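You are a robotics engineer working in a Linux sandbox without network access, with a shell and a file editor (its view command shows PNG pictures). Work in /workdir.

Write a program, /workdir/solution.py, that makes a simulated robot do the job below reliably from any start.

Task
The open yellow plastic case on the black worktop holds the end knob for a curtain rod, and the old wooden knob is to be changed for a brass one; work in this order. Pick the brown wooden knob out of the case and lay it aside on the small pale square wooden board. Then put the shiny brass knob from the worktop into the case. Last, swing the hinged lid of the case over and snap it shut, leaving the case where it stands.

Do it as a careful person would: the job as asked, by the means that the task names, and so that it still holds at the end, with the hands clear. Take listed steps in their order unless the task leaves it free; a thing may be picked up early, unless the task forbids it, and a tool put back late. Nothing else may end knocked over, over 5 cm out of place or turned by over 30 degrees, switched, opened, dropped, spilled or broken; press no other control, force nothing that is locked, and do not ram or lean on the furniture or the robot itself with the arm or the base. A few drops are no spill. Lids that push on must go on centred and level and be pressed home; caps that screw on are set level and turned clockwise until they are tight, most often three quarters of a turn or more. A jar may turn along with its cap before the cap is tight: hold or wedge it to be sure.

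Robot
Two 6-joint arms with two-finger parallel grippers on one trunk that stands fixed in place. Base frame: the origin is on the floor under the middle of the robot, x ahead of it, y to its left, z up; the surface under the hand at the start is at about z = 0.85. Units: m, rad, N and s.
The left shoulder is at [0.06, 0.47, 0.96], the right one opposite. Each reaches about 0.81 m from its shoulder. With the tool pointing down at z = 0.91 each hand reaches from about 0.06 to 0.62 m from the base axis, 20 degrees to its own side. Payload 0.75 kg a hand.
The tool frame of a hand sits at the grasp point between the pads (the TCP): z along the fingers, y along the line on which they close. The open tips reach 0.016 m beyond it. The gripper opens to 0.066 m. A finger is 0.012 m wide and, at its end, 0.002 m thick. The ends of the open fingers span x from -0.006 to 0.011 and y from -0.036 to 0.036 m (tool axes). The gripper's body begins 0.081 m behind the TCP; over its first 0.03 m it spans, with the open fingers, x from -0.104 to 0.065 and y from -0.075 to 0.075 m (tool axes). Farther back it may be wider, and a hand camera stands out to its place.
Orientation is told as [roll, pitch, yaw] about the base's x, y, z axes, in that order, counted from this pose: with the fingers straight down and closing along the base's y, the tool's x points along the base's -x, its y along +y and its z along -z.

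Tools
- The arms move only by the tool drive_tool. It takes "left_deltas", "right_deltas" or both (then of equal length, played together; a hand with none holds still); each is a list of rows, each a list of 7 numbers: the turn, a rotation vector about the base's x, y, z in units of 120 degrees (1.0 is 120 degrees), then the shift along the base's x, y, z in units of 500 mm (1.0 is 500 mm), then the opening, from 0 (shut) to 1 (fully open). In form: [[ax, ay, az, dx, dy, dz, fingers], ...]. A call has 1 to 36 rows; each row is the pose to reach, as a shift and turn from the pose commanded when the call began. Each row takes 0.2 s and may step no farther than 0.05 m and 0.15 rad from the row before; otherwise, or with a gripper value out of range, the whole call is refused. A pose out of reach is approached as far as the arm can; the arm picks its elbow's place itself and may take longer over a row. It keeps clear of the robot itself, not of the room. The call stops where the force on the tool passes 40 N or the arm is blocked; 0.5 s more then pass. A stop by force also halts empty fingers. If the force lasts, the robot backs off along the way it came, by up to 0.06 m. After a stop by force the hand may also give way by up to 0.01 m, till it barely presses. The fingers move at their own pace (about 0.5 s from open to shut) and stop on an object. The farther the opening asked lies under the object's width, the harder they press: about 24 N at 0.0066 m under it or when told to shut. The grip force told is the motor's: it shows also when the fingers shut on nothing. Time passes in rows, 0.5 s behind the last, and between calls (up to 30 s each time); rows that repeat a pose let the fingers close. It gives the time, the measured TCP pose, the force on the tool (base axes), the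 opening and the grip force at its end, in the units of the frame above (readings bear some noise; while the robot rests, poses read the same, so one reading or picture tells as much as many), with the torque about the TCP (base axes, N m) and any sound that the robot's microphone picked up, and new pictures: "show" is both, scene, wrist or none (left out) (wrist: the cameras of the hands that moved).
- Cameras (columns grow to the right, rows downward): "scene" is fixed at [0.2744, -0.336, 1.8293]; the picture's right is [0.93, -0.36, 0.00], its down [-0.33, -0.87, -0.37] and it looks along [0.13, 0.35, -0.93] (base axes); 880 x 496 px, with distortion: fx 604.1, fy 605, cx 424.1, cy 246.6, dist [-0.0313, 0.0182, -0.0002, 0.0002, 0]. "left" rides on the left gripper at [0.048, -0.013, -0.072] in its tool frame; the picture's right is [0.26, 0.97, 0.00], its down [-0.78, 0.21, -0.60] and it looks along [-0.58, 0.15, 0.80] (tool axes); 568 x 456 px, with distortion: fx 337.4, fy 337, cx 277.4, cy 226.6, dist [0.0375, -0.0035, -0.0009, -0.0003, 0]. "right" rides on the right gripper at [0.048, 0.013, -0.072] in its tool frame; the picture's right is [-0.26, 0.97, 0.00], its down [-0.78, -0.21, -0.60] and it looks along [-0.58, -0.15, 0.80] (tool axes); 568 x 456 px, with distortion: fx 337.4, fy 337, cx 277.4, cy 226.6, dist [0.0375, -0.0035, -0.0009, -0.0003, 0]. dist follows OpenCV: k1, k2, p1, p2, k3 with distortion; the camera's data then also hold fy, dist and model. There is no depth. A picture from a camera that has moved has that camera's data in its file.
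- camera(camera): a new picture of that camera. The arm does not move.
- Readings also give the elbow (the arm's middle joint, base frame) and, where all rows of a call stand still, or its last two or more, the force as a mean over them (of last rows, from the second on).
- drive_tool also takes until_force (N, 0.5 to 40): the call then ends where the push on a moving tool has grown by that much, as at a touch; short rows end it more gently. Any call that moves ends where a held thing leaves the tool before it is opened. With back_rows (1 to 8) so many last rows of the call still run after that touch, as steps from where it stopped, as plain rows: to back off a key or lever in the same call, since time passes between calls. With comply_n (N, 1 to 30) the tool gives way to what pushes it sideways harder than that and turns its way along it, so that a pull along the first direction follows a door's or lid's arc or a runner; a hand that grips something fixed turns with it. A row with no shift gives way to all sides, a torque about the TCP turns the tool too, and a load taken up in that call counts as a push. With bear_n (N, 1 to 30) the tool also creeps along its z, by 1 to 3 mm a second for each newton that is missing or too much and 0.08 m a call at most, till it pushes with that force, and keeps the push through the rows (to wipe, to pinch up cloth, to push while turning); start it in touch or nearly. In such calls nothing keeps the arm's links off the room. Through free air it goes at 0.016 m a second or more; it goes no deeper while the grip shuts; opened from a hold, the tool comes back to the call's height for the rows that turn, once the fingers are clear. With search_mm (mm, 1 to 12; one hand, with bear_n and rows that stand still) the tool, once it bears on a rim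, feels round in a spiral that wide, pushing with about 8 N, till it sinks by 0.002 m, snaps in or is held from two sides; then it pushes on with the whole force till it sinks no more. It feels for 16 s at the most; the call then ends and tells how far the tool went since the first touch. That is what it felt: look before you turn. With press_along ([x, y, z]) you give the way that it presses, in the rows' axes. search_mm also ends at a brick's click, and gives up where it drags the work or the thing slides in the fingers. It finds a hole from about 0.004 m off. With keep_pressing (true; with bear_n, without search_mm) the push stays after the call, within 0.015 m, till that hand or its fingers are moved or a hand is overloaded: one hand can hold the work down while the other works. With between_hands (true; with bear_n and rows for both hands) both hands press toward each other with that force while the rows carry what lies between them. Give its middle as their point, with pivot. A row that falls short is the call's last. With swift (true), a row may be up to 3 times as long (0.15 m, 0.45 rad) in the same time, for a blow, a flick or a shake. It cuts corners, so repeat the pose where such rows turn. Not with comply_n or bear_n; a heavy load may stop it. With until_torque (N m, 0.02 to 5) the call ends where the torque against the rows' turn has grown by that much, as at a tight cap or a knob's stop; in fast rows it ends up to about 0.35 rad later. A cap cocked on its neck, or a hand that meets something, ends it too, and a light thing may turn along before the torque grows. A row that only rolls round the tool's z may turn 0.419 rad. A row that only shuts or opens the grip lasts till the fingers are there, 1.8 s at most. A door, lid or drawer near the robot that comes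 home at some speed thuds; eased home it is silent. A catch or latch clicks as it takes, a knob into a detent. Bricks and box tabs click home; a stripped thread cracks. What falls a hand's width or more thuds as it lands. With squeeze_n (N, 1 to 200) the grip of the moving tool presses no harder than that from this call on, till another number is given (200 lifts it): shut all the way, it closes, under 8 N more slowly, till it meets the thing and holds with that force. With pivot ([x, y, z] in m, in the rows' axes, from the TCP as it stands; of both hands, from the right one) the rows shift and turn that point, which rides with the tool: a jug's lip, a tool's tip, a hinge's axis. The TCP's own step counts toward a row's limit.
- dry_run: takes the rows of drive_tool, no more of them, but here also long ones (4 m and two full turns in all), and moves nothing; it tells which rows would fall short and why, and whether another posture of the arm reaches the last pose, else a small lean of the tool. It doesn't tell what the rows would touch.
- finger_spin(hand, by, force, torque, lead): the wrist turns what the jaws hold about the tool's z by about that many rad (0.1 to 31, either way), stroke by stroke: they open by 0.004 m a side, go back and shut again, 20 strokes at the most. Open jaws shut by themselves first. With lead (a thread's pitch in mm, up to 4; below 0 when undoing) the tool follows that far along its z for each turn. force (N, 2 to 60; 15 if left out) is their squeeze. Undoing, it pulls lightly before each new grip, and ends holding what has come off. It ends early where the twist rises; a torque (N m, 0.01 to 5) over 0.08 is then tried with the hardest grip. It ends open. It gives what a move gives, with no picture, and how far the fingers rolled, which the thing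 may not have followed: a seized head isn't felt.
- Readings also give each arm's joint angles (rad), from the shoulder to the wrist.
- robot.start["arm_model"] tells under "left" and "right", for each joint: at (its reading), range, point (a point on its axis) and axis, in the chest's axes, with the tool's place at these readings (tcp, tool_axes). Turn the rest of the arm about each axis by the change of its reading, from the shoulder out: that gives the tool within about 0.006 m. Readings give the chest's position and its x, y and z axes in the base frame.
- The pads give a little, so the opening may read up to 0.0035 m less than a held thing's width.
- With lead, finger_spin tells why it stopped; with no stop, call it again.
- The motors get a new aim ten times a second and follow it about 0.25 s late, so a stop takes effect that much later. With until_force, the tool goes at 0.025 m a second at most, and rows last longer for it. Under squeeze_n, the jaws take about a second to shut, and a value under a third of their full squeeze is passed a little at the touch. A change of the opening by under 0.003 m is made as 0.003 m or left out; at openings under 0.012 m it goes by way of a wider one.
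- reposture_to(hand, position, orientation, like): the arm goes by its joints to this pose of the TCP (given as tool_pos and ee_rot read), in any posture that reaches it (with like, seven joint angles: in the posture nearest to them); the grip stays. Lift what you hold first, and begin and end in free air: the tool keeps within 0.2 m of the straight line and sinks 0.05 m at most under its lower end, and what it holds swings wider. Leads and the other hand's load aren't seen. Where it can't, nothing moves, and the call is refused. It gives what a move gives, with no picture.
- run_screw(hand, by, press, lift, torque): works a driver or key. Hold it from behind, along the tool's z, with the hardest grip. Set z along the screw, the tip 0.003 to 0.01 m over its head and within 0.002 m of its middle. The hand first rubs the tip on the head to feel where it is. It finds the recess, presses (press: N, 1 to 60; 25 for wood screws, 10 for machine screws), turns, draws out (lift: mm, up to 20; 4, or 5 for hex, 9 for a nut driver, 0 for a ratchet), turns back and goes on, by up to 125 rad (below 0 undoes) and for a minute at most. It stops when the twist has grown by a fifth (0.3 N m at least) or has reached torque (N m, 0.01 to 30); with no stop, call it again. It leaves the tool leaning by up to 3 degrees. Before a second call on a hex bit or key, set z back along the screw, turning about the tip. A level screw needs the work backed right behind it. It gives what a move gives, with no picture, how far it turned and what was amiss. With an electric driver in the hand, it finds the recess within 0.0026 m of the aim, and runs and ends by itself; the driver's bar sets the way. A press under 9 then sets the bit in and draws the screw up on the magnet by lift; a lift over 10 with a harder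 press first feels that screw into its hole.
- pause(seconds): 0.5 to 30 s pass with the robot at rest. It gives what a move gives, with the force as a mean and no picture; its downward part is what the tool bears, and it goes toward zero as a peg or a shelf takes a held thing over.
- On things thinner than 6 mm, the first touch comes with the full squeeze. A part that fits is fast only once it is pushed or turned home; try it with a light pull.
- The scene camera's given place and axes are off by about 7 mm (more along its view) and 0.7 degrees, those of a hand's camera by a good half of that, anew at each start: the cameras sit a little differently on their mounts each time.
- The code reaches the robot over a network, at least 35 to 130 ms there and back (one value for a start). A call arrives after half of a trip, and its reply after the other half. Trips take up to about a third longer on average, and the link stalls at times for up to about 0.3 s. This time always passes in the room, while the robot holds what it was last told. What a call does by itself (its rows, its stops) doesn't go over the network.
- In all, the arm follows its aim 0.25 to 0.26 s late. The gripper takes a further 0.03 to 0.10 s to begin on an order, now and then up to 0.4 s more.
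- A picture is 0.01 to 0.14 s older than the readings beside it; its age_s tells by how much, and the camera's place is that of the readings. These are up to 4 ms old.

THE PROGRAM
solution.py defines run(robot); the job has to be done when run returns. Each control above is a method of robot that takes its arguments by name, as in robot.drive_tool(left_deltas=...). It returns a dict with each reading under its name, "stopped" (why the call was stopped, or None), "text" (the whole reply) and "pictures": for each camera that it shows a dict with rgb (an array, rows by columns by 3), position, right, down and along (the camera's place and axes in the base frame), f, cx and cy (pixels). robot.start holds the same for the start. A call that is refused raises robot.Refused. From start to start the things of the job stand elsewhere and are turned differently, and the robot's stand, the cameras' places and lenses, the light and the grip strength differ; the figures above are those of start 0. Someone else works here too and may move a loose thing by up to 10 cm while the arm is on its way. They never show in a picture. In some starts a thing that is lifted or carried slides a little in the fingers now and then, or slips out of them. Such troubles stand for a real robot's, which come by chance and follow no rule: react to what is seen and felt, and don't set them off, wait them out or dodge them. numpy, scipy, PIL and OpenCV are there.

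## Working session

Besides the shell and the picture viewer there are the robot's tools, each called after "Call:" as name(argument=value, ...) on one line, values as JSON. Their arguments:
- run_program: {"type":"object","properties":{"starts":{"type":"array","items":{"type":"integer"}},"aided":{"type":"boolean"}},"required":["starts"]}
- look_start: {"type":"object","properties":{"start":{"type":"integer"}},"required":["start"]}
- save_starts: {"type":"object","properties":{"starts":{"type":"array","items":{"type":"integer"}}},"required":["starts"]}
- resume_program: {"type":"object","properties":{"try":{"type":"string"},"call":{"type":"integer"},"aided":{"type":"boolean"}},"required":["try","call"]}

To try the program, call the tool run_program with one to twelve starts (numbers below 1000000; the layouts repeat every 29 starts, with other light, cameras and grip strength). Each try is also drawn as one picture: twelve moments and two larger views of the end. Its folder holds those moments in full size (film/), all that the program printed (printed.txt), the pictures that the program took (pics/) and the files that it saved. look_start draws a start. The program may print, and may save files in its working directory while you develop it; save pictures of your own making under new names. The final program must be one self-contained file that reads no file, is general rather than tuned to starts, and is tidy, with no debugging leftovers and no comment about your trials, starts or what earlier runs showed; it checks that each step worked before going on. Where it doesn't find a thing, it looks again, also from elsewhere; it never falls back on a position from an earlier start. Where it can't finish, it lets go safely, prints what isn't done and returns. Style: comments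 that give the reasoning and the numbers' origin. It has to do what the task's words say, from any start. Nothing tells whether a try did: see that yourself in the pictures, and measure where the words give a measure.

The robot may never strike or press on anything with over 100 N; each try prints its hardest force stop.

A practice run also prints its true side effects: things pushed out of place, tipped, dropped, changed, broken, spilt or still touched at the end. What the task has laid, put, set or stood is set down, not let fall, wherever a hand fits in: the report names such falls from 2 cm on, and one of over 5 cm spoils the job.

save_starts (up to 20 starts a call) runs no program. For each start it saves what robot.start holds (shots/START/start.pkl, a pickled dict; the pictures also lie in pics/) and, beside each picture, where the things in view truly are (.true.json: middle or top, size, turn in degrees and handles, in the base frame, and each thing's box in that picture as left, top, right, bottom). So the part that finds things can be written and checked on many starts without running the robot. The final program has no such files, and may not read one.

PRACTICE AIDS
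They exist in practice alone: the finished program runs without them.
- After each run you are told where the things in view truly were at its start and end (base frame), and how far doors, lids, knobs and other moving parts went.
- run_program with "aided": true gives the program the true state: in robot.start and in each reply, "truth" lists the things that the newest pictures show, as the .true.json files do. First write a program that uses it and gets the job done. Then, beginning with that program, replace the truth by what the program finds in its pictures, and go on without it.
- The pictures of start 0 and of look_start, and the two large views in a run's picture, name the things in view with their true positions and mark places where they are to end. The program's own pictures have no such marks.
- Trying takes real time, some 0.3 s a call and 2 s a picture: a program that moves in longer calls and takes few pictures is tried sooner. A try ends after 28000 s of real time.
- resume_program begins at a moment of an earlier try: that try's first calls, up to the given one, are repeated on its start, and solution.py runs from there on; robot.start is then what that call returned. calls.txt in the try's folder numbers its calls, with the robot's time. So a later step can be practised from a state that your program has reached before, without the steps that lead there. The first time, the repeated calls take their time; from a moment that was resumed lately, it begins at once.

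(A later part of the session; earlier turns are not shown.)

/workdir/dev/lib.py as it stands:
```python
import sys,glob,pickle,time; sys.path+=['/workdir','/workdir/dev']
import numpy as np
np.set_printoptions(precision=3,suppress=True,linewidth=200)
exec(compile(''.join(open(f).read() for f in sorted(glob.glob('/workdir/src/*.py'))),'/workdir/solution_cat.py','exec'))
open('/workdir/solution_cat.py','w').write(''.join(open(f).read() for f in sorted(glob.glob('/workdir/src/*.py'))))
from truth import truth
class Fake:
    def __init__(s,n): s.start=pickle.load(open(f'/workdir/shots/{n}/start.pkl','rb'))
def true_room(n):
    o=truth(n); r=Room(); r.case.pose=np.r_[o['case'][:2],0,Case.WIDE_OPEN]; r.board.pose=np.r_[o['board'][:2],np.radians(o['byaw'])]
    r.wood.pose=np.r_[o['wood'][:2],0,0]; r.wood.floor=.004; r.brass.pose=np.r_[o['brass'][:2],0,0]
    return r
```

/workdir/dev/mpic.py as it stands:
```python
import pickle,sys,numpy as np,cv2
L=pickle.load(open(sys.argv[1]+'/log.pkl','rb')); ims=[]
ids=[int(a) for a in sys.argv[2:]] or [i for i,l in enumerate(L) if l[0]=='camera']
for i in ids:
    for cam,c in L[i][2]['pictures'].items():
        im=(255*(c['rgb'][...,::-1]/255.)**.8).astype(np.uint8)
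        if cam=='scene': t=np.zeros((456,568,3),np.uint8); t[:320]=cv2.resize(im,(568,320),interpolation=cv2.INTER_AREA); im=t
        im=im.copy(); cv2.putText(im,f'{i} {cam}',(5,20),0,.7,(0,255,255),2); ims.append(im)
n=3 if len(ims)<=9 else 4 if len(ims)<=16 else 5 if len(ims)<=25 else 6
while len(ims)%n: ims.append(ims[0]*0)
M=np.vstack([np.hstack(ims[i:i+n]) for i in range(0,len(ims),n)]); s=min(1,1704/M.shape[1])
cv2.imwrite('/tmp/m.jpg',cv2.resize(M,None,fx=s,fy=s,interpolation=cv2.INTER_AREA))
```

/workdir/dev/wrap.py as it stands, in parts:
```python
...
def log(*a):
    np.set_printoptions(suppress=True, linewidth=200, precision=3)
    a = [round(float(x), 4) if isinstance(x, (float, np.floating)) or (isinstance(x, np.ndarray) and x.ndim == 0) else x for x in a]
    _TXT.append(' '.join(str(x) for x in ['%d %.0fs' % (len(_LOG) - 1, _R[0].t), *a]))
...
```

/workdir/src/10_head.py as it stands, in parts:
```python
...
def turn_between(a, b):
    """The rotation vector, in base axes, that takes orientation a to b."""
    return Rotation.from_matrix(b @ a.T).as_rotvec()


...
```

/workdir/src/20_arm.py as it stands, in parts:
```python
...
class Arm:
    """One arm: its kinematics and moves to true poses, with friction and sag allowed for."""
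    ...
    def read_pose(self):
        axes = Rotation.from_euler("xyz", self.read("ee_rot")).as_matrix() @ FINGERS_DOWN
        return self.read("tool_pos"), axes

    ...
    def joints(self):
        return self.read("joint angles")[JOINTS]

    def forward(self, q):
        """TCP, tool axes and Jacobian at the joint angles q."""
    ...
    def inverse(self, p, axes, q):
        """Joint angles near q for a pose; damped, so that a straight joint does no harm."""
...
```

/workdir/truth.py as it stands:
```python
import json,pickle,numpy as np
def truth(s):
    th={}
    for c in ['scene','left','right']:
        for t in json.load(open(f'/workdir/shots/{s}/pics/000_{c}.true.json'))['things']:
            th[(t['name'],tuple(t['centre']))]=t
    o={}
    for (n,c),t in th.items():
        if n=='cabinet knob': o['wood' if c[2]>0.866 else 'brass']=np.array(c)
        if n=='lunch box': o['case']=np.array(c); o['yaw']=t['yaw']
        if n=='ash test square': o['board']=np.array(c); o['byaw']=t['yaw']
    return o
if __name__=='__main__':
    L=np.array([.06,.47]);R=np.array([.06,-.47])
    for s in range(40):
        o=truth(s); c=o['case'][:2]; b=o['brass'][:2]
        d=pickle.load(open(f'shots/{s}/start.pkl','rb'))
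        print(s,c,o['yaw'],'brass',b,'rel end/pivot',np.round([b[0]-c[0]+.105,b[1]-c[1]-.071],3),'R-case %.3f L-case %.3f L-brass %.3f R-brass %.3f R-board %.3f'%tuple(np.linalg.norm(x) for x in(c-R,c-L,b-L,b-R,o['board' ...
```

Call:
run_program(starts=[28], aided=true)

```text
start 28: the program ran to its end; ended at 279 s after 160 calls; force stops 0; side effects: none; picture: runs/011_start28/film.png
truly, at the start (base frame, m): cabinet knob middle [0.55, 0.05, 0.868], turned -90.0 degrees; ash test square middle [0.391, -0.21, 0.856], turned -78.0 degrees; cabinet knob middle [0.462, 0.154, 0.864], turned 107.0 degrees; lunch box middle [0.55, 0.05, 0.871], turned 0.0 degrees; lunch box lid middle [0.55, 0.162, 0.96], turned to 105.0 degrees (shut 0.0, open 105.0); rail with started screws first screw middle [0.555, -0.33, 0.905], slid to 0.0 (shut 0.0, open 0.022)
truly, at the end (base frame, m): cabinet knob middle [0.391, -0.209, 0.876], turned 67.0 degrees; ash test square middle [0.391, -0.21, 0.856], turned -78.0 degrees; lunch box middle [0.554, 0.052, 0.872], turned 0.0 degrees; lunch box lid middle [0.554, 0.049, 0.917], turned to -0.0 degrees (shut 0.0, open 105.0); dusty laminate panel middle [0.4, -0.67, 0.859], turned -90.0 degrees; rail with started screws third screw middle [0.555, -0.45, 0.905], slid to 0.0 (shut 0.0, open 0.022); rail with started screws second screw middle [0.555, -0.39, 0.905], slid to 0.0 (shut 0.0, open 0.022); rail with started screws first screw middle [0.555, -0.33, 0.905], slid to 0.0 (shut 0.0, open 0.022); rail with started screws middle [0.555, -0.39, 0.87], turned -90.0 degrees; driver pack release button middle [0.579, 0.398, 0.887], slid to -0.0 (shut 0.0, open 0.004); cordless tool battery pack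 middle [0.589, 0.454, 0.887], turned -90.0 degrees
truly, parts that move: lunch box lid turns from 0 (shut) to 105 (open) degrees: 105 at the start, -0 to 105 on the way, -0 at the end; rail with started screws first screw slides from 0 (shut) to 22 (open) mm: 0 at the start, 0 to 0 on the way, 0 at the end; driver pack release button slides from 0 (shut) to 4 (open) mm: -0 at the start, -0 to -0 on the way, -0 at the end; rail with started screws third screw slides from 0 (shut) to 22 (open) mm: 0 at the start, 0 to 0 on the way, 0 at the end; rail with started screws second screw slides from 0 (shut) to 22 (open) mm: 0 at the start, 0 to 0 on the way, 0 at the end; worktop second top drawer slides from 0 (shut) to 367 (open) mm: 0 at the start, 0 to 0 on the way, 0 at the end; timber moisture meter switch turns from 0 (shut) to 50 (open) degrees: -0 at the start, -0 to -0 on the way, -0 at the end; worktop second middle drawer slides from 0 (shut) to 367 (open) mm: 0 at the start, 0 to 0 on the way, 0 at the end
Stopped while moving the brass knob: stopped in row 6 (left hand): the held thing left the tool; the commanded pose is now the measured one
Done: wooden knob on the board, brass knob in the case, lid snapped shut.
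```

```bash
cd /workdir; cat runs/011_start28/log.txt; python3 dev/mpic.py runs/011_start28
```

```text
5 6s plan wooden knob [ 0.55   0.05  -1.571  0.   ] right 8.7169 [77. 44.  0. 88.] 0.066 0.066 pale board [-0. -0.  0.]
8 18s pick wooden knob True [ -6.   -2.8 104.8] [ 0.55   0.05  -1.571  0.   ] [0. 0. 0.] [0. 0. 0.]
10 20s pick wooden knob True [ 14.2 -54.8  53.7] [ 0.602  0.027 -1.641  0.   ] [0. 0. 0.] [0. 0. 0.]
12 22s plan wooden knob [ 0.602  0.027 -1.641  0.   ] left 11.5255 [ -9.  52.   0. -54.] 0.038 0.066 pale board [-0. -0.  0.]
16 38s pick wooden knob True [ -4.6  -0.9 111.9] [ 0.602  0.027 -1.641  0.   ] [0. 0. 0.] [0. 0. 0.]
18 40s pick wooden knob True [-1.8 -1.6 54.6] [ 0.602  0.027 -1.641  0.   ] [0. 0. 0.] [0. 0. 0.]
20 42s pick wooden knob True [-2.6  0.6 18.9] [ 0.602  0.027 -1.641  0.   ] [0. 0. 0.] [0. 0. 0.]
22 44s pick wooden knob True [-1.1  2.   0.3] [ 0.602  0.029 -1.623  0.   ] [0. 0. 0.] [0. 0. 0.]
23 45s width 0.0282
28 54s over pale board True 0.0016 [ 0.391 -0.21  -1.361] [0. 0. 0.] [0. 0. 0.]
30 56s low [0. 0. 0.] [0. 0. 0.]
32 58s down 0.0074 0.0073
36 64s tilted [0.434, -0.352, 0.864] 79
36 64s plan wooden knob [ 0.434 -0.352  1.204  1.37 ] right 1.5498 [68.  0.  0. 68.] 0.066 0.066 pale board [-0. -0.  0.]
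40 80s tilted [0.434, -0.352, 0.864] 79
40 80s pick wooden knob True [ -0.2  -0.9 100.5] [ 0.434 -0.352  1.204  1.37 ] [0. 0. 0.] [0. 0. 0.]
42 82s tilted [0.434, -0.352, 0.864] 79
42 82s pick wooden knob True [-0.7 -1.9 58.1] [ 0.434 -0.352  1.204  1.37 ] [0. 0. 0.] [0. 0. 0.]
44 84s tilted [0.434, -0.352, 0.864] 79
44 84s pick wooden knob True [-0.3 -0.9 21. ] [ 0.434 -0.352  1.204  1.37 ] [0. 0. 0.] [0. 0. 0.]
46 86s tilted [0.434, -0.352, 0.864] 79
46 86s pick wooden knob True [-0.7 -1.3 -1.2] [ 0.434 -0.352  1.204  1.37 ] [0. 0. 0.] [0. 0. 0.]
47 87s width 0.0269
50 92s over pale board True 0.0023 [ 0.391 -0.21  -1.361] [0. 0. 0.] [0. 0. 0.]
52 94s low [0. 0. 0.] [0. 0. 0.]
54 97s down 0.0031 -0.0007
55 98s down -0.0009 -0.0007
56 99s down -0.0049 0.0023
57 100s down -0.0089 0.0055
61 105s tilted [0.391, -0.209, 0.876] 79
64 110s tilted [0.391, -0.209, 0.876] 79
64 110s plan brass knob [0.462 0.154 1.868 0.   ] left 13.4877 [-58.  60.   0. -72.] 0.066 0.066 yellow case [-0.18  0.14  0.  ]
67 131s tilted [0.391, -0.209, 0.876] 79
67 131s pick brass knob True [ -0.2  -0.5 111. ] [0.462 0.154 1.868 0.   ] [0. 0. 0.] [0. 0. 0.]
69 133s tilted [0.391, -0.209, 0.876] 79
69 133s pick brass knob True [-3.2 -1.5 55.9] [0.462 0.154 1.868 0.   ] [0. 0. 0.] [0. 0. 0.]
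71 135s tilted [0.391, -0.209, 0.876] 79
71 135s pick brass knob True [-1.1  2.9 19. ] [0.462 0.154 1.868 0.   ] [0. 0. 0.] [0. 0. 0.]
73 137s tilted [0.391, -0.209, 0.876] 79
73 137s pick brass knob True [0.6 0.6 0.9] [0.462 0.154 1.885 0.   ] [0. 0. 0.] [0. 0. 0.]
74 138s width 0.0278
79 145s over yellow case True 0.0034 [0.55  0.05  0.    1.833] [0. 0. 0.] [0. 0. 0.]
81 147s low [0. 0. 0.] [0. 0. 0.]
83 150s down 0.002 0.0
84 151s down -0.002 0.0026
85 152s down -0.006 0.0068
89 157s tilted [0.391, -0.209, 0.876] 79
89 157s plan brass knob [0.39  0.192 1.553 0.   ] left 4.1357 [10. 32.  0. -1.] 0.066 0.066 yellow case [-0.  0.  0.]
93 170s tilted [0.391, -0.209, 0.876] 79
93 170s pick brass knob True [  1.8  -1.1 112.2] [0.39  0.192 1.553 0.   ] [0. 0. 0.] [0. 0. 0.]
95 172s tilted [0.391, -0.209, 0.876] 79
95 172s pick brass knob True [-0.2 -0.3 54. ] [0.39  0.192 1.553 0.   ] [0. 0. 0.] [0. 0. 0.]
97 174s tilted [0.391, -0.209, 0.876] 79
97 174s pick brass knob True [-1.2 -1.5 19.5] [0.39  0.192 1.553 0.   ] [0. 0. 0.] [0. 0. 0.]
99 175s tilted [0.391, -0.209, 0.876] 79
99 175s pick brass knob True [ 0.6 -0.5  0.3] [0.39  0.192 1.553 0.   ] [0. 0. 0.] [0. 0. 0.]
100 177s width 0.0275
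101 179s   !! stopped in row 6 (left hand): the held thing left the tool; the commanded pose is now the measured one None
106 185s tilted [0.391, -0.209, 0.876] 79
106 185s plan brass knob [0.363 0.193 1.78  0.   ] left 4.1262 [ 8. 32.  0. -1.] 0.066 0.066 yellow case [-0.  0.  0.]
108 191s tilted [0.391, -0.209, 0.876] 79
108 191s pick brass knob True [  0.6   0.4 110. ] [0.363 0.193 1.78  0.   ] [0. 0. 0.] [0. 0. 0.]
110 193s tilted [0.391, -0.209, 0.876] 79
110 193s pick brass knob True [-0.9  0.2 53.4] [0.363 0.193 1.78  0.   ] [0. 0. 0.] [0. 0. 0.]
112 195s tilted [0.391, -0.209, 0.876] 79
112 195s pick brass knob True [ 0.8 -1.2 18.4] [0.363 0.193 1.78  0.   ] [0. 0. 0.] [0. 0. 0.]
114 196s tilted [0.391, -0.209, 0.876] 79
114 196s pick brass knob True [-1.5 -0.4  0.5] [0.363 0.193 1.78  0.   ] [0. 0. 0.] [0. 0. 0.]
115 198s width 0.0266
121 207s over yellow case True 0.0007 [0.55  0.05  0.    1.833] [0. 0. 0.] [0. 0. 0.]
123 209s low [0. 0. 0.] [0. 0. 0.]
125 212s down 0.0021 0.0024
126 213s down -0.0019 0.0
127 214s down -0.0059 0.0028
128 216s down -0.0099 0.0068
132 221s tilted [0.391, -0.209, 0.876] 79
135 226s tilted [0.391, -0.209, 0.876] 79
135 226s lid [0.549 0.056 0.   ] 105.0
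136 231s best left 0.3763 [0.504 0.239 1.042] [ 0.09  -0.522 -0.848]
137 231s tilted [0.391, -0.209, 0.876] 79
142 242s tilted [0.391, -0.209, 0.876] 79
142 242s lid [0.549 0.056 0.   ] 2.6
143 248s best left 1.2031 [0.544 0.017 0.994] [ 0.429 -0.402 -0.809]
144 248s tilted [0.391, -0.209, 0.876] 79
146 250s pressing 0.005 [ 1.  -0.7  2.2] [ 15.2 -13.3   8.2] None
147 252s pressing 0.015 [ 1.2 -1.7  1.2] [ 8.1 -7.2 13.8] None
148 254s pressing 0.025 [ 2.5 -3.   1.3] [-1.   1.5 14.4] None
149 257s pressing 0.035 [ 3.3 -4.6  0.7] [-4.5  3.9 16.2] None
150 259s pressing 0.045 [ 4.4 -6.2  0.3] [-1.   0.7 20.2] None
151 263s pressing 0.055 [ 4.8 -7.1  0.2] [-4.1  3.  21.8] None
152 266s   !! None click
152 266s pressing 0.065 [ 4.6 -8.1 -3.2] [-6.   2.  26.1] click
155 274s tilted [0.391, -0.209, 0.876] 79
155 274s lid [0.554 0.052 0.   ] -0.0
156 274s tilted [0.391, -0.209, 0.876] 79
160 279s cpu 48.044
```

View /tmp/m.jpg

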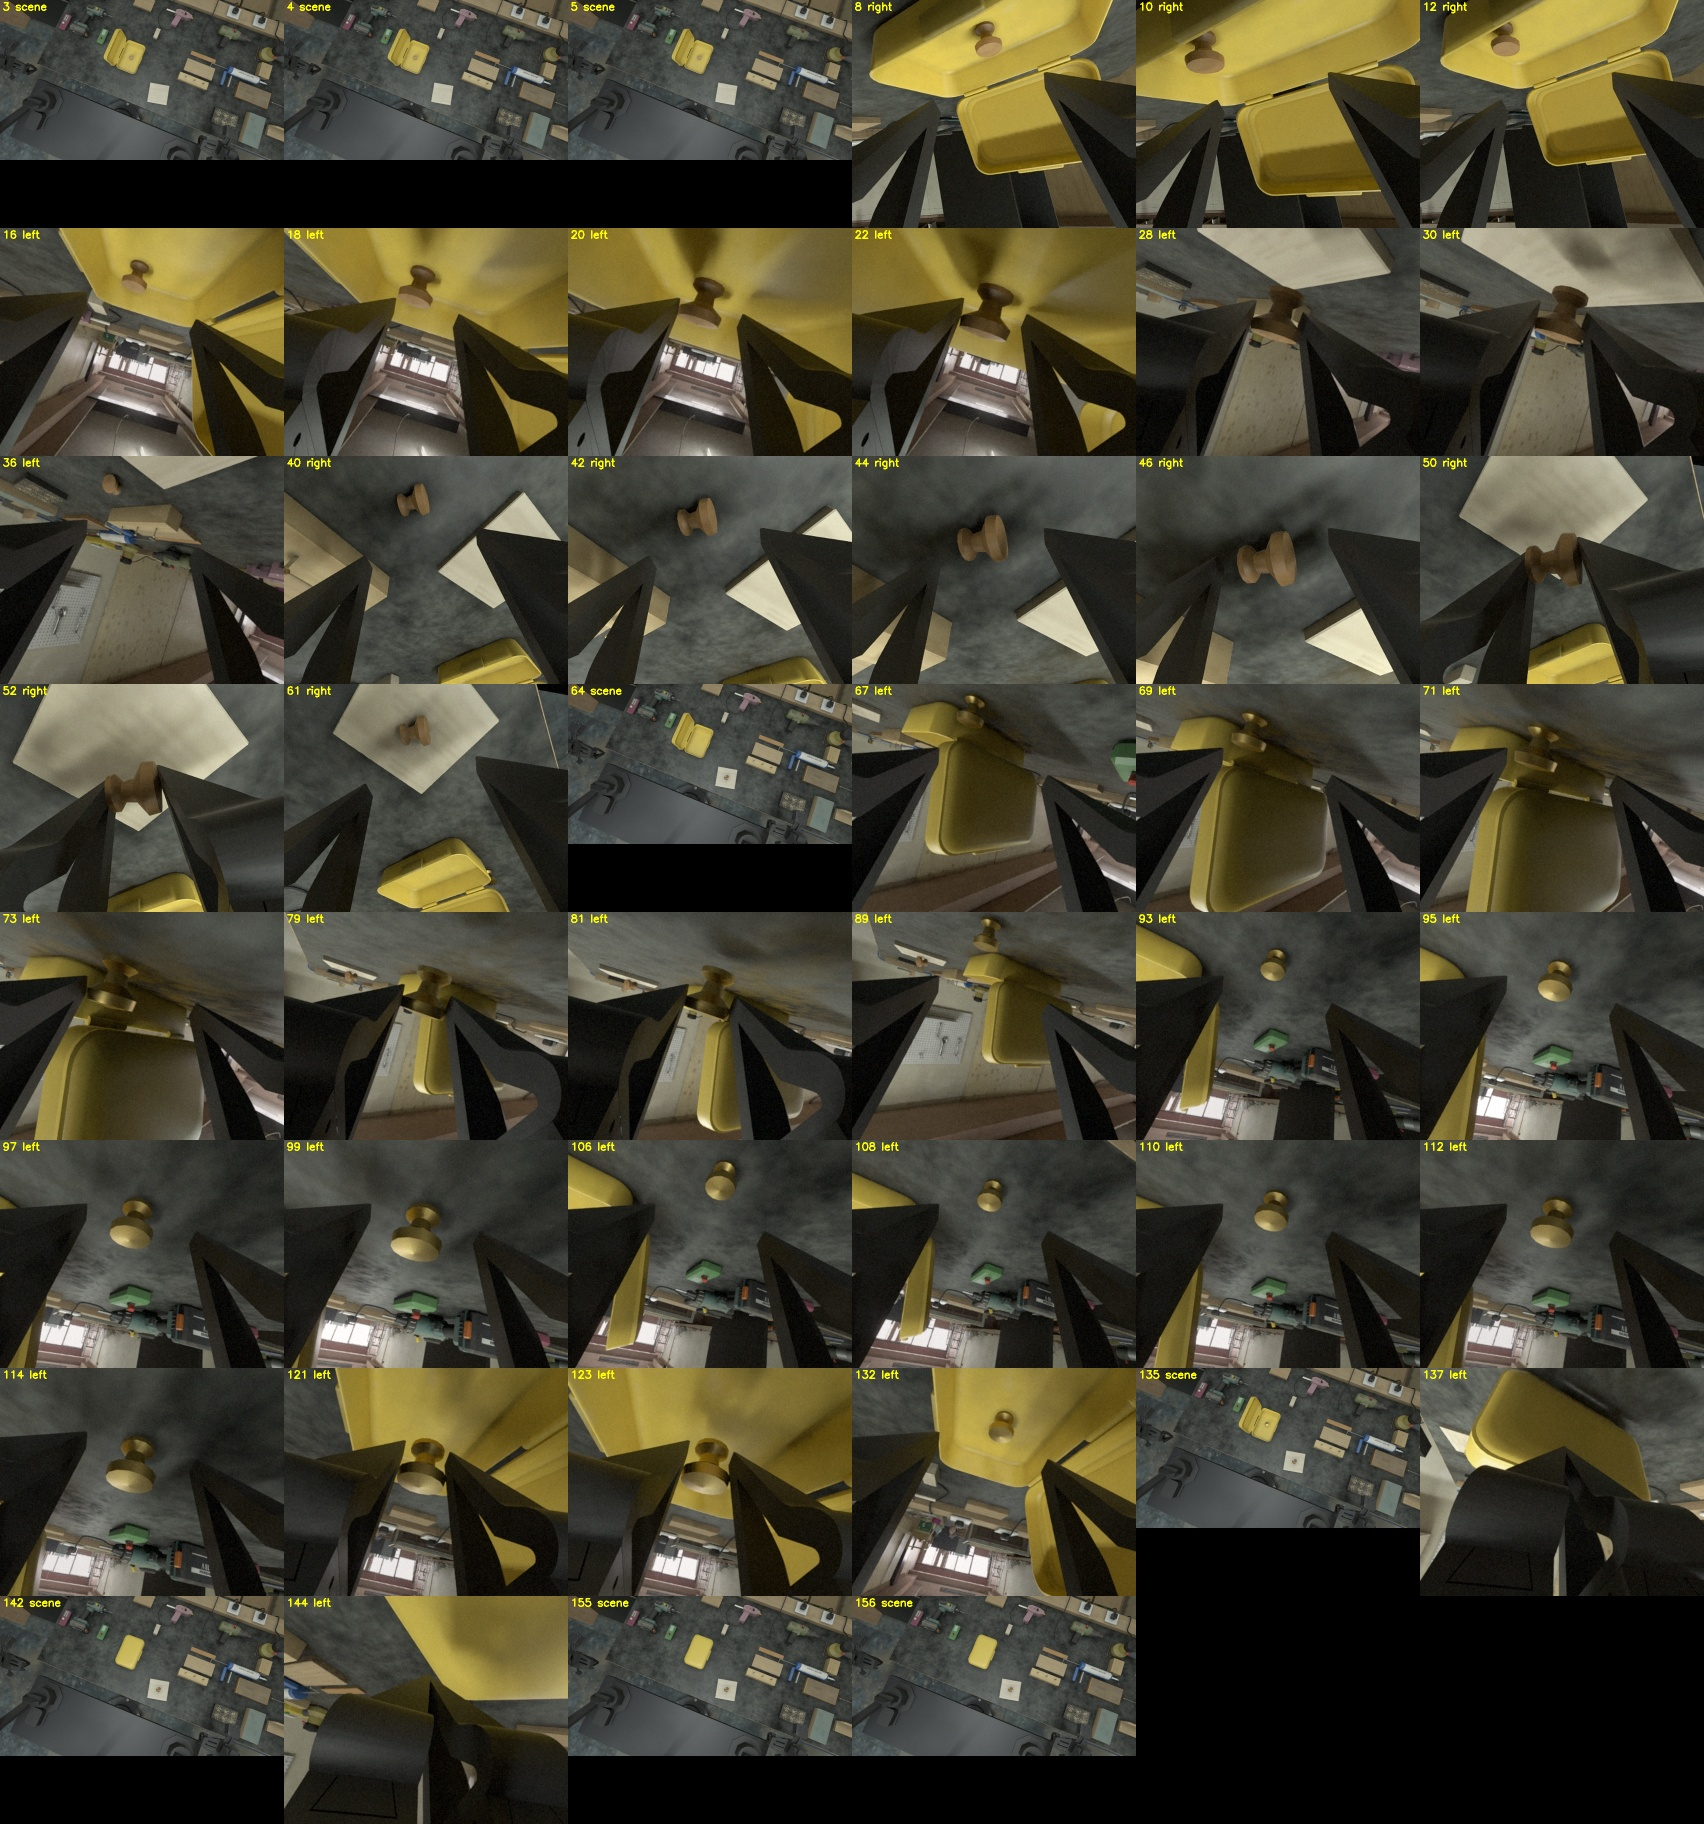

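```bash
cd /workdir; cat dev/calls.py | head -20; python3 dev/calls.py runs/011_start28 23 36; python3 - <<'E'
import pickle
L=pickle.load(open('/workdir/runs/011_start28/log.pkl','rb'))
for i in (22,28,30,36,73,79,81,121,123):
    print(i,[(t['centre'],t['tilt']) for t in L[i][2]['truth'] if t['name']=='cabinet knob'])
E
python3 dev/mpic.py runs/011_start28 22 28 30 73 79 81
```

```text
import pickle,sys,numpy as np
np.set_printoptions(precision=3,suppress=True,linewidth=220)
L=pickle.load(open(sys.argv[1]+'/log.pkl','rb'))
for i in range(int(sys.argv[2]),int(sys.argv[3])+1):
    n,k,o=L[i]
    if n=='camera': print(i,'cam',k['camera'],[(t['centre'],t.get('tilt')) for t in o.get('truth',[]) if 'knob' in t['name']]); continue
    s='left' if 'left_deltas' in k else 'right'; d=k[s+'_deltas']
    print(i,s[0],len(d),'t',o['time'],'last',np.array(d[-1])*[120,120,120,500,500,500,66],'p',np.array(o[s+'_tool_pos']),'q',np.array(o[s+'_joint angles'])[[0,1,3,4,5,6]],'F',o[s+'_force'],'w',o[s+'_width'],o['stopped'] or '',[l for l in o['text'].split('\n') if not l.split(':')[0] in o][:2] if len(sys.argv)>4 else '')
23 l 4 t 45.2 last [0. 0. 0. 0. 0. 0. 0.] p [0.599 0.027 0.881] q [ 0.826  0.948  0.897 -0.836  0.7    1.157] F [-16.3, 18.2, 1.6] w 0.0282  
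24 l 8 t 47.5 last [ -0.713  -0.924  -0.333 -59.151   7.904  64.793   0.   ] p [0.544 0.036 0.925] q [ 0.892  0.716  1.19  -0.922  0.717  1.278] F [14.3, -17.4, -4.5] w 0.0282  
25 l 3 t 49.1 last [ -0.157   0.298   0.046 -12.729   2.072  24.088   0.   ] p [0.532 0.036 0.951] q [ 0.909  0.658  1.199 -0.88   0.761  1.237] F [14.4, -17.0, -3.3] w 0.0282  
26 l 15 t 52.7 last [   0.816   -0.755  -44.823 -180.774 -193.347  -16.981    0.   ] p [ 0.352 -0.152  0.952] q [ 1.187  0.719  1.094 -0.424  0.475  0.532] F [-7.6, 18.8, 0.0] w 0.0282  
27 l 2 t 53.7 last [  0.06   -0.392   0.213   3.625  -7.201 -15.969   0.   ] p [ 0.355 -0.159  0.937] q [ 1.189  0.763  1.066 -0.463  0.457  0.569] F [-6.3, 20.3, 2.1] w 0.0282  
28 cam left [([0.361, -0.161, 0.931], 3), ([0.462, 0.154, 0.864], 0)]
29 l 5 t 55.5 last [  0.432   0.959   0.403  23.138 -26.569 -30.905   0.   ] p [ 0.373 -0.188  0.906] q [ 1.175  0.96   0.791 -0.361  0.532  0.468] F [-10.9, 26.9, -0.3] w 0.0282  
30 cam left [([0.38, -0.19, 0.901], 3), ([0.462, 0.154, 0.864], 0)]
31 l 5 t 57.3 last [ -0.022  -0.479  -0.32   16.002 -20.029  -8.868   0.   ] p [ 0.392 -0.209  0.902] q [ 1.161  1.192  0.353 -0.262  0.71   0.339] F [1.2, -3.9, 3.4] w 0.0282  
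32 l 3 t 58.5 last [-1.397 -0.954 -0.297 -1.673 -2.545 20.576  0.   ] p [ 0.392 -0.21   0.904] q [ 1.161  1.211  0.307 -0.253  0.733  0.316] F [5.1, -12.2, -0.1] w 0.0278  
33 l 2 t 59.6 last [-0.427 -0.373 -0.504  2.09  -2.712  7.268  0.   ] p [ 0.393 -0.212  0.92 ] q [ 1.161  1.213  0.264 -0.246  0.752  0.3  ] F [-4.1, 9.9, 2.2] w 0.0278  
34 l 4 t 61.6 last [ 0.  0.  0.  0.  0.  0. 66.] p [ 0.393 -0.213  0.922] q [ 1.161  1.223  0.234 -0.243  0.766  0.297] F [-2.0, 6.4, 3.5] w 0.0656  
35 l 9 t 64.0 last [ -1.197  -0.899  -0.342 -51.748  72.086  81.446  66.   ] p [ 0.343 -0.145  0.985] q [ 1.199  0.637  1.147 -0.449  0.475  0.538] F [7.4, -22.7, -0.4] w 0.0656  
36 cam left [([0.434, -0.352, 0.864], 79), ([0.462, 0.154, 0.864], 0)]
22 [([0.602, 0.029, 0.868], 0), ([0.462, 0.154, 0.864], 0)]
28 [([0.361, -0.161, 0.931], 3), ([0.462, 0.154, 0.864], 0)]
30 [([0.38, -0.19, 0.901], 3), ([0.462, 0.154, 0.864], 0)]
36 [([0.434, -0.352, 0.864], 79), ([0.462, 0.154, 0.864], 0)]
73 [([0.391, -0.209, 0.876], 79), ([0.462, 0.154, 0.864], 0)]
79 [([0.391, -0.209, 0.876], 79), ([0.365, 0.254, 0.9], 4)]
81 [([0.391, -0.209, 0.876], 79), ([0.378, 0.219, 0.877], 4)]
121 [([0.391, -0.209, 0.876], 79), ([0.517, 0.051, 0.935], 1)]
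123 [([0.391, -0.209, 0.876], 79), ([0.542, 0.052, 0.895], 2)]
```

View /tmp/m.jpg

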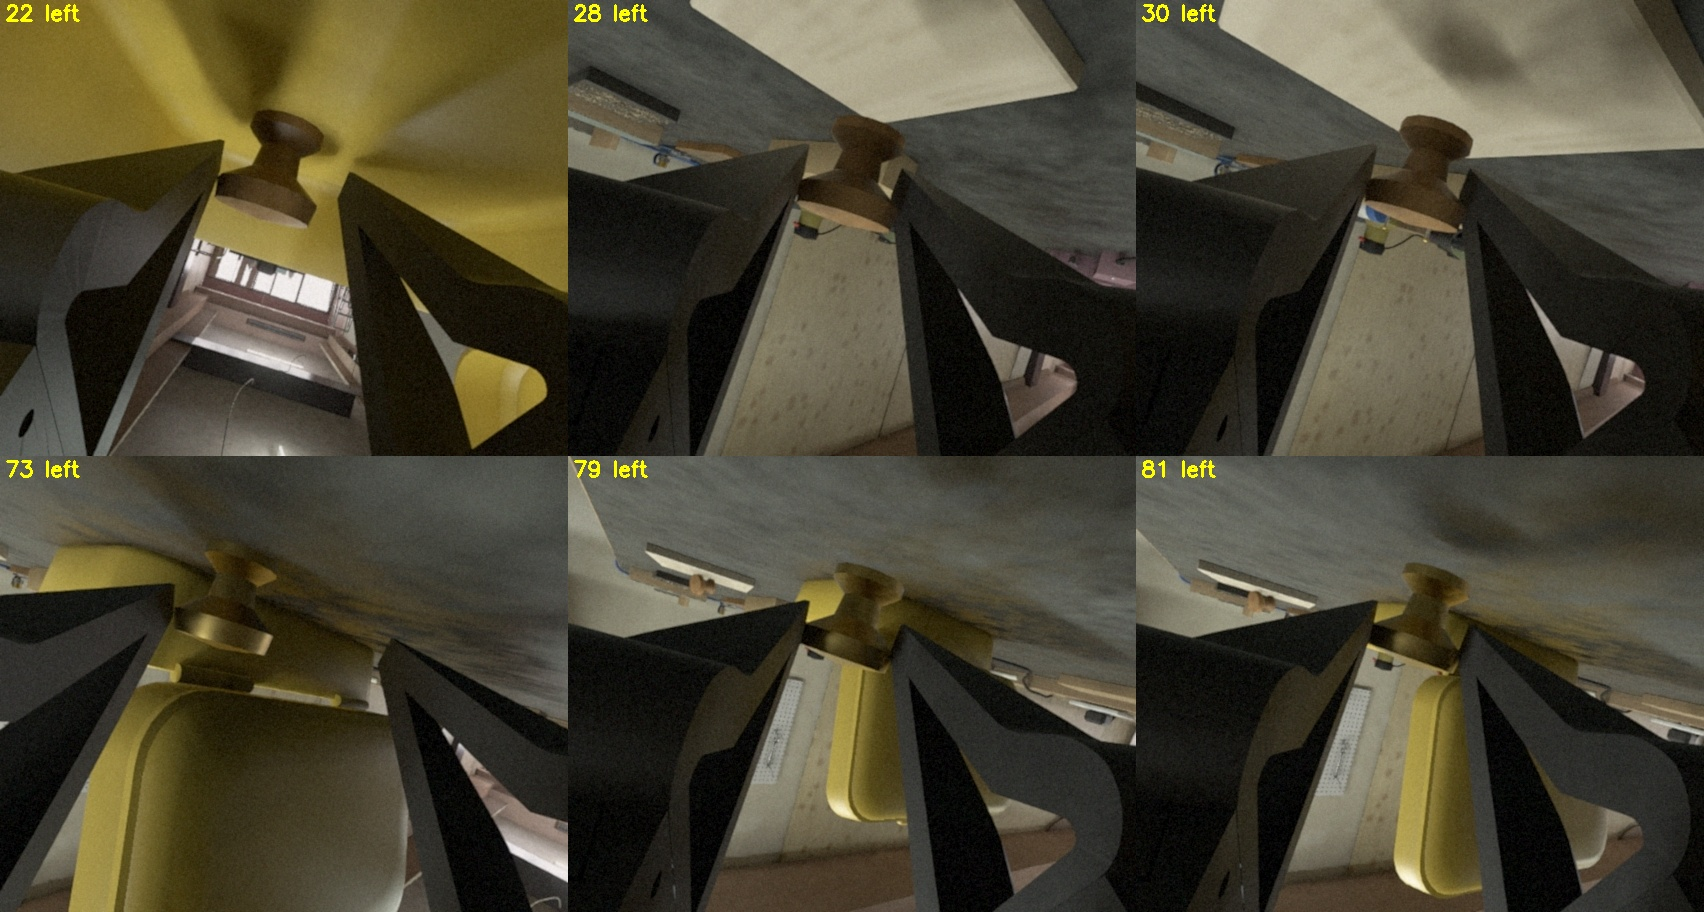

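```bash
cd /workdir/dev; cat > k1.py <<'E'
from lib import *
L=pickle.load(open('/workdir/runs/011_start28/log.pkl','rb'))
class F: start=L[0][2]
a=Arm(F,'left'); print(a.upper_arm,a.forearm,a.hand_length)
for i in (15,21,23,27,29,31,32,33,72,84,98,126,145):
    a.reading=L[i][2]; q=a.joints(); p,ax=a.read_pose(); f=a.forward(q)
    print(i,q,'model-read',((f[0]-p)*1000).round(1),np.degrees(turn_between(ax,f[1])).round(2),'dq',a.inverse(p,ax,q)-q)
E
python3 k1.py
```

```text
0.305811919322972 0.300002683321333 0.199714646433355
15 [ 0.934  0.592  1.337 -0.956  0.728  1.347] model-read [ 0.2  0.1 -0.6] [0.09 0.02 0.02] dq [ 0.    -0.002  0.001  0.    -0.001  0.001]
21 [ 0.826  0.944  0.904 -0.841  0.698  1.162] model-read [ 0.  -0.2  0.8] [-0.04  0.03  0.03] dq [-0.     0.     0.002 -0.003 -0.002  0.002]
23 [ 0.826  0.948  0.897 -0.836  0.7    1.157] model-read [-0.4 -0.5  0.3] [-0.09 -0.06  0.02] dq [-0.001  0.001 -0.001  0.002  0.    -0.004]
27 [ 1.189  0.763  1.066 -0.463  0.457  0.569] model-read [0.1 0.1 0.3] [0.01 0.04 0.02] dq [ 0.     0.001  0.    -0.002 -0.001  0.001]
29 [ 1.175  0.96   0.791 -0.361  0.532  0.468] model-read [ 0.4  0.1 -0.4] [0.02 0.05 0.01] dq [ 0.001 -0.001  0.001 -0.002 -0.     0.002]
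31 [ 1.161  1.192  0.353 -0.262  0.71   0.339] model-read [ 0.3  0.1 -0.2] [0.01 0.01 0.06] dq [ 0.    -0.002  0.003  0.001 -0.002 -0.001]
32 [ 1.161  1.211  0.307 -0.253  0.733  0.316] model-read [0.3 0.1 0.3] [-0.01 -0.03  0.07] dq [ 0.    -0.001  0.002  0.002 -0.001 -0.001]
33 [ 1.161  1.213  0.264 -0.246  0.752  0.3  ] model-read [ 0.2  0.3 -0.8] [0.08 0.08 0.03] dq [ 0.001  0.001 -0.003 -0.001  0.    -0.   ]
72 [ 0.496  0.384  2.107  2.183  0.552 -2.534] model-read [-0.2 -0.5  0.4] [-0.08 -0.04 -0.18] dq [ 0.    -0.     0.001  0.004 -0.003 -0.002]
84 [ 0.414  0.246  2.372  1.943  0.773 -2.58 ] model-read [-0.  -0.2  0.7] [ 0.04 -0.12 -0.1 ] dq [-0.001  0.002  0.001  0.002  0.001 -0.001]
98 [ 0.918  0.265  1.974 -0.744  0.77   1.6  ] model-read [0.5 0.5 0.5] [ 0.05 -0.08  0.08] dq [ 0.001  0.001  0.     0.002 -0.001 -0.001]
126 [ 0.827  0.897  0.845 -0.461  1.037  0.974] model-read [0.8 0.2 0.6] [-0.1  -0.02 -0.01] dq [ 0.002  0.     0.002 -0.002  0.001  0.002]
145 [ 0.75   0.759  0.864  0.     0.895 -0.009] model-read [ 0.1 -0.1  0.6] [-0.09 -0.03  0.02] dq [ 0.     0.     0.001 -0.001  0.    -0.   ]
```

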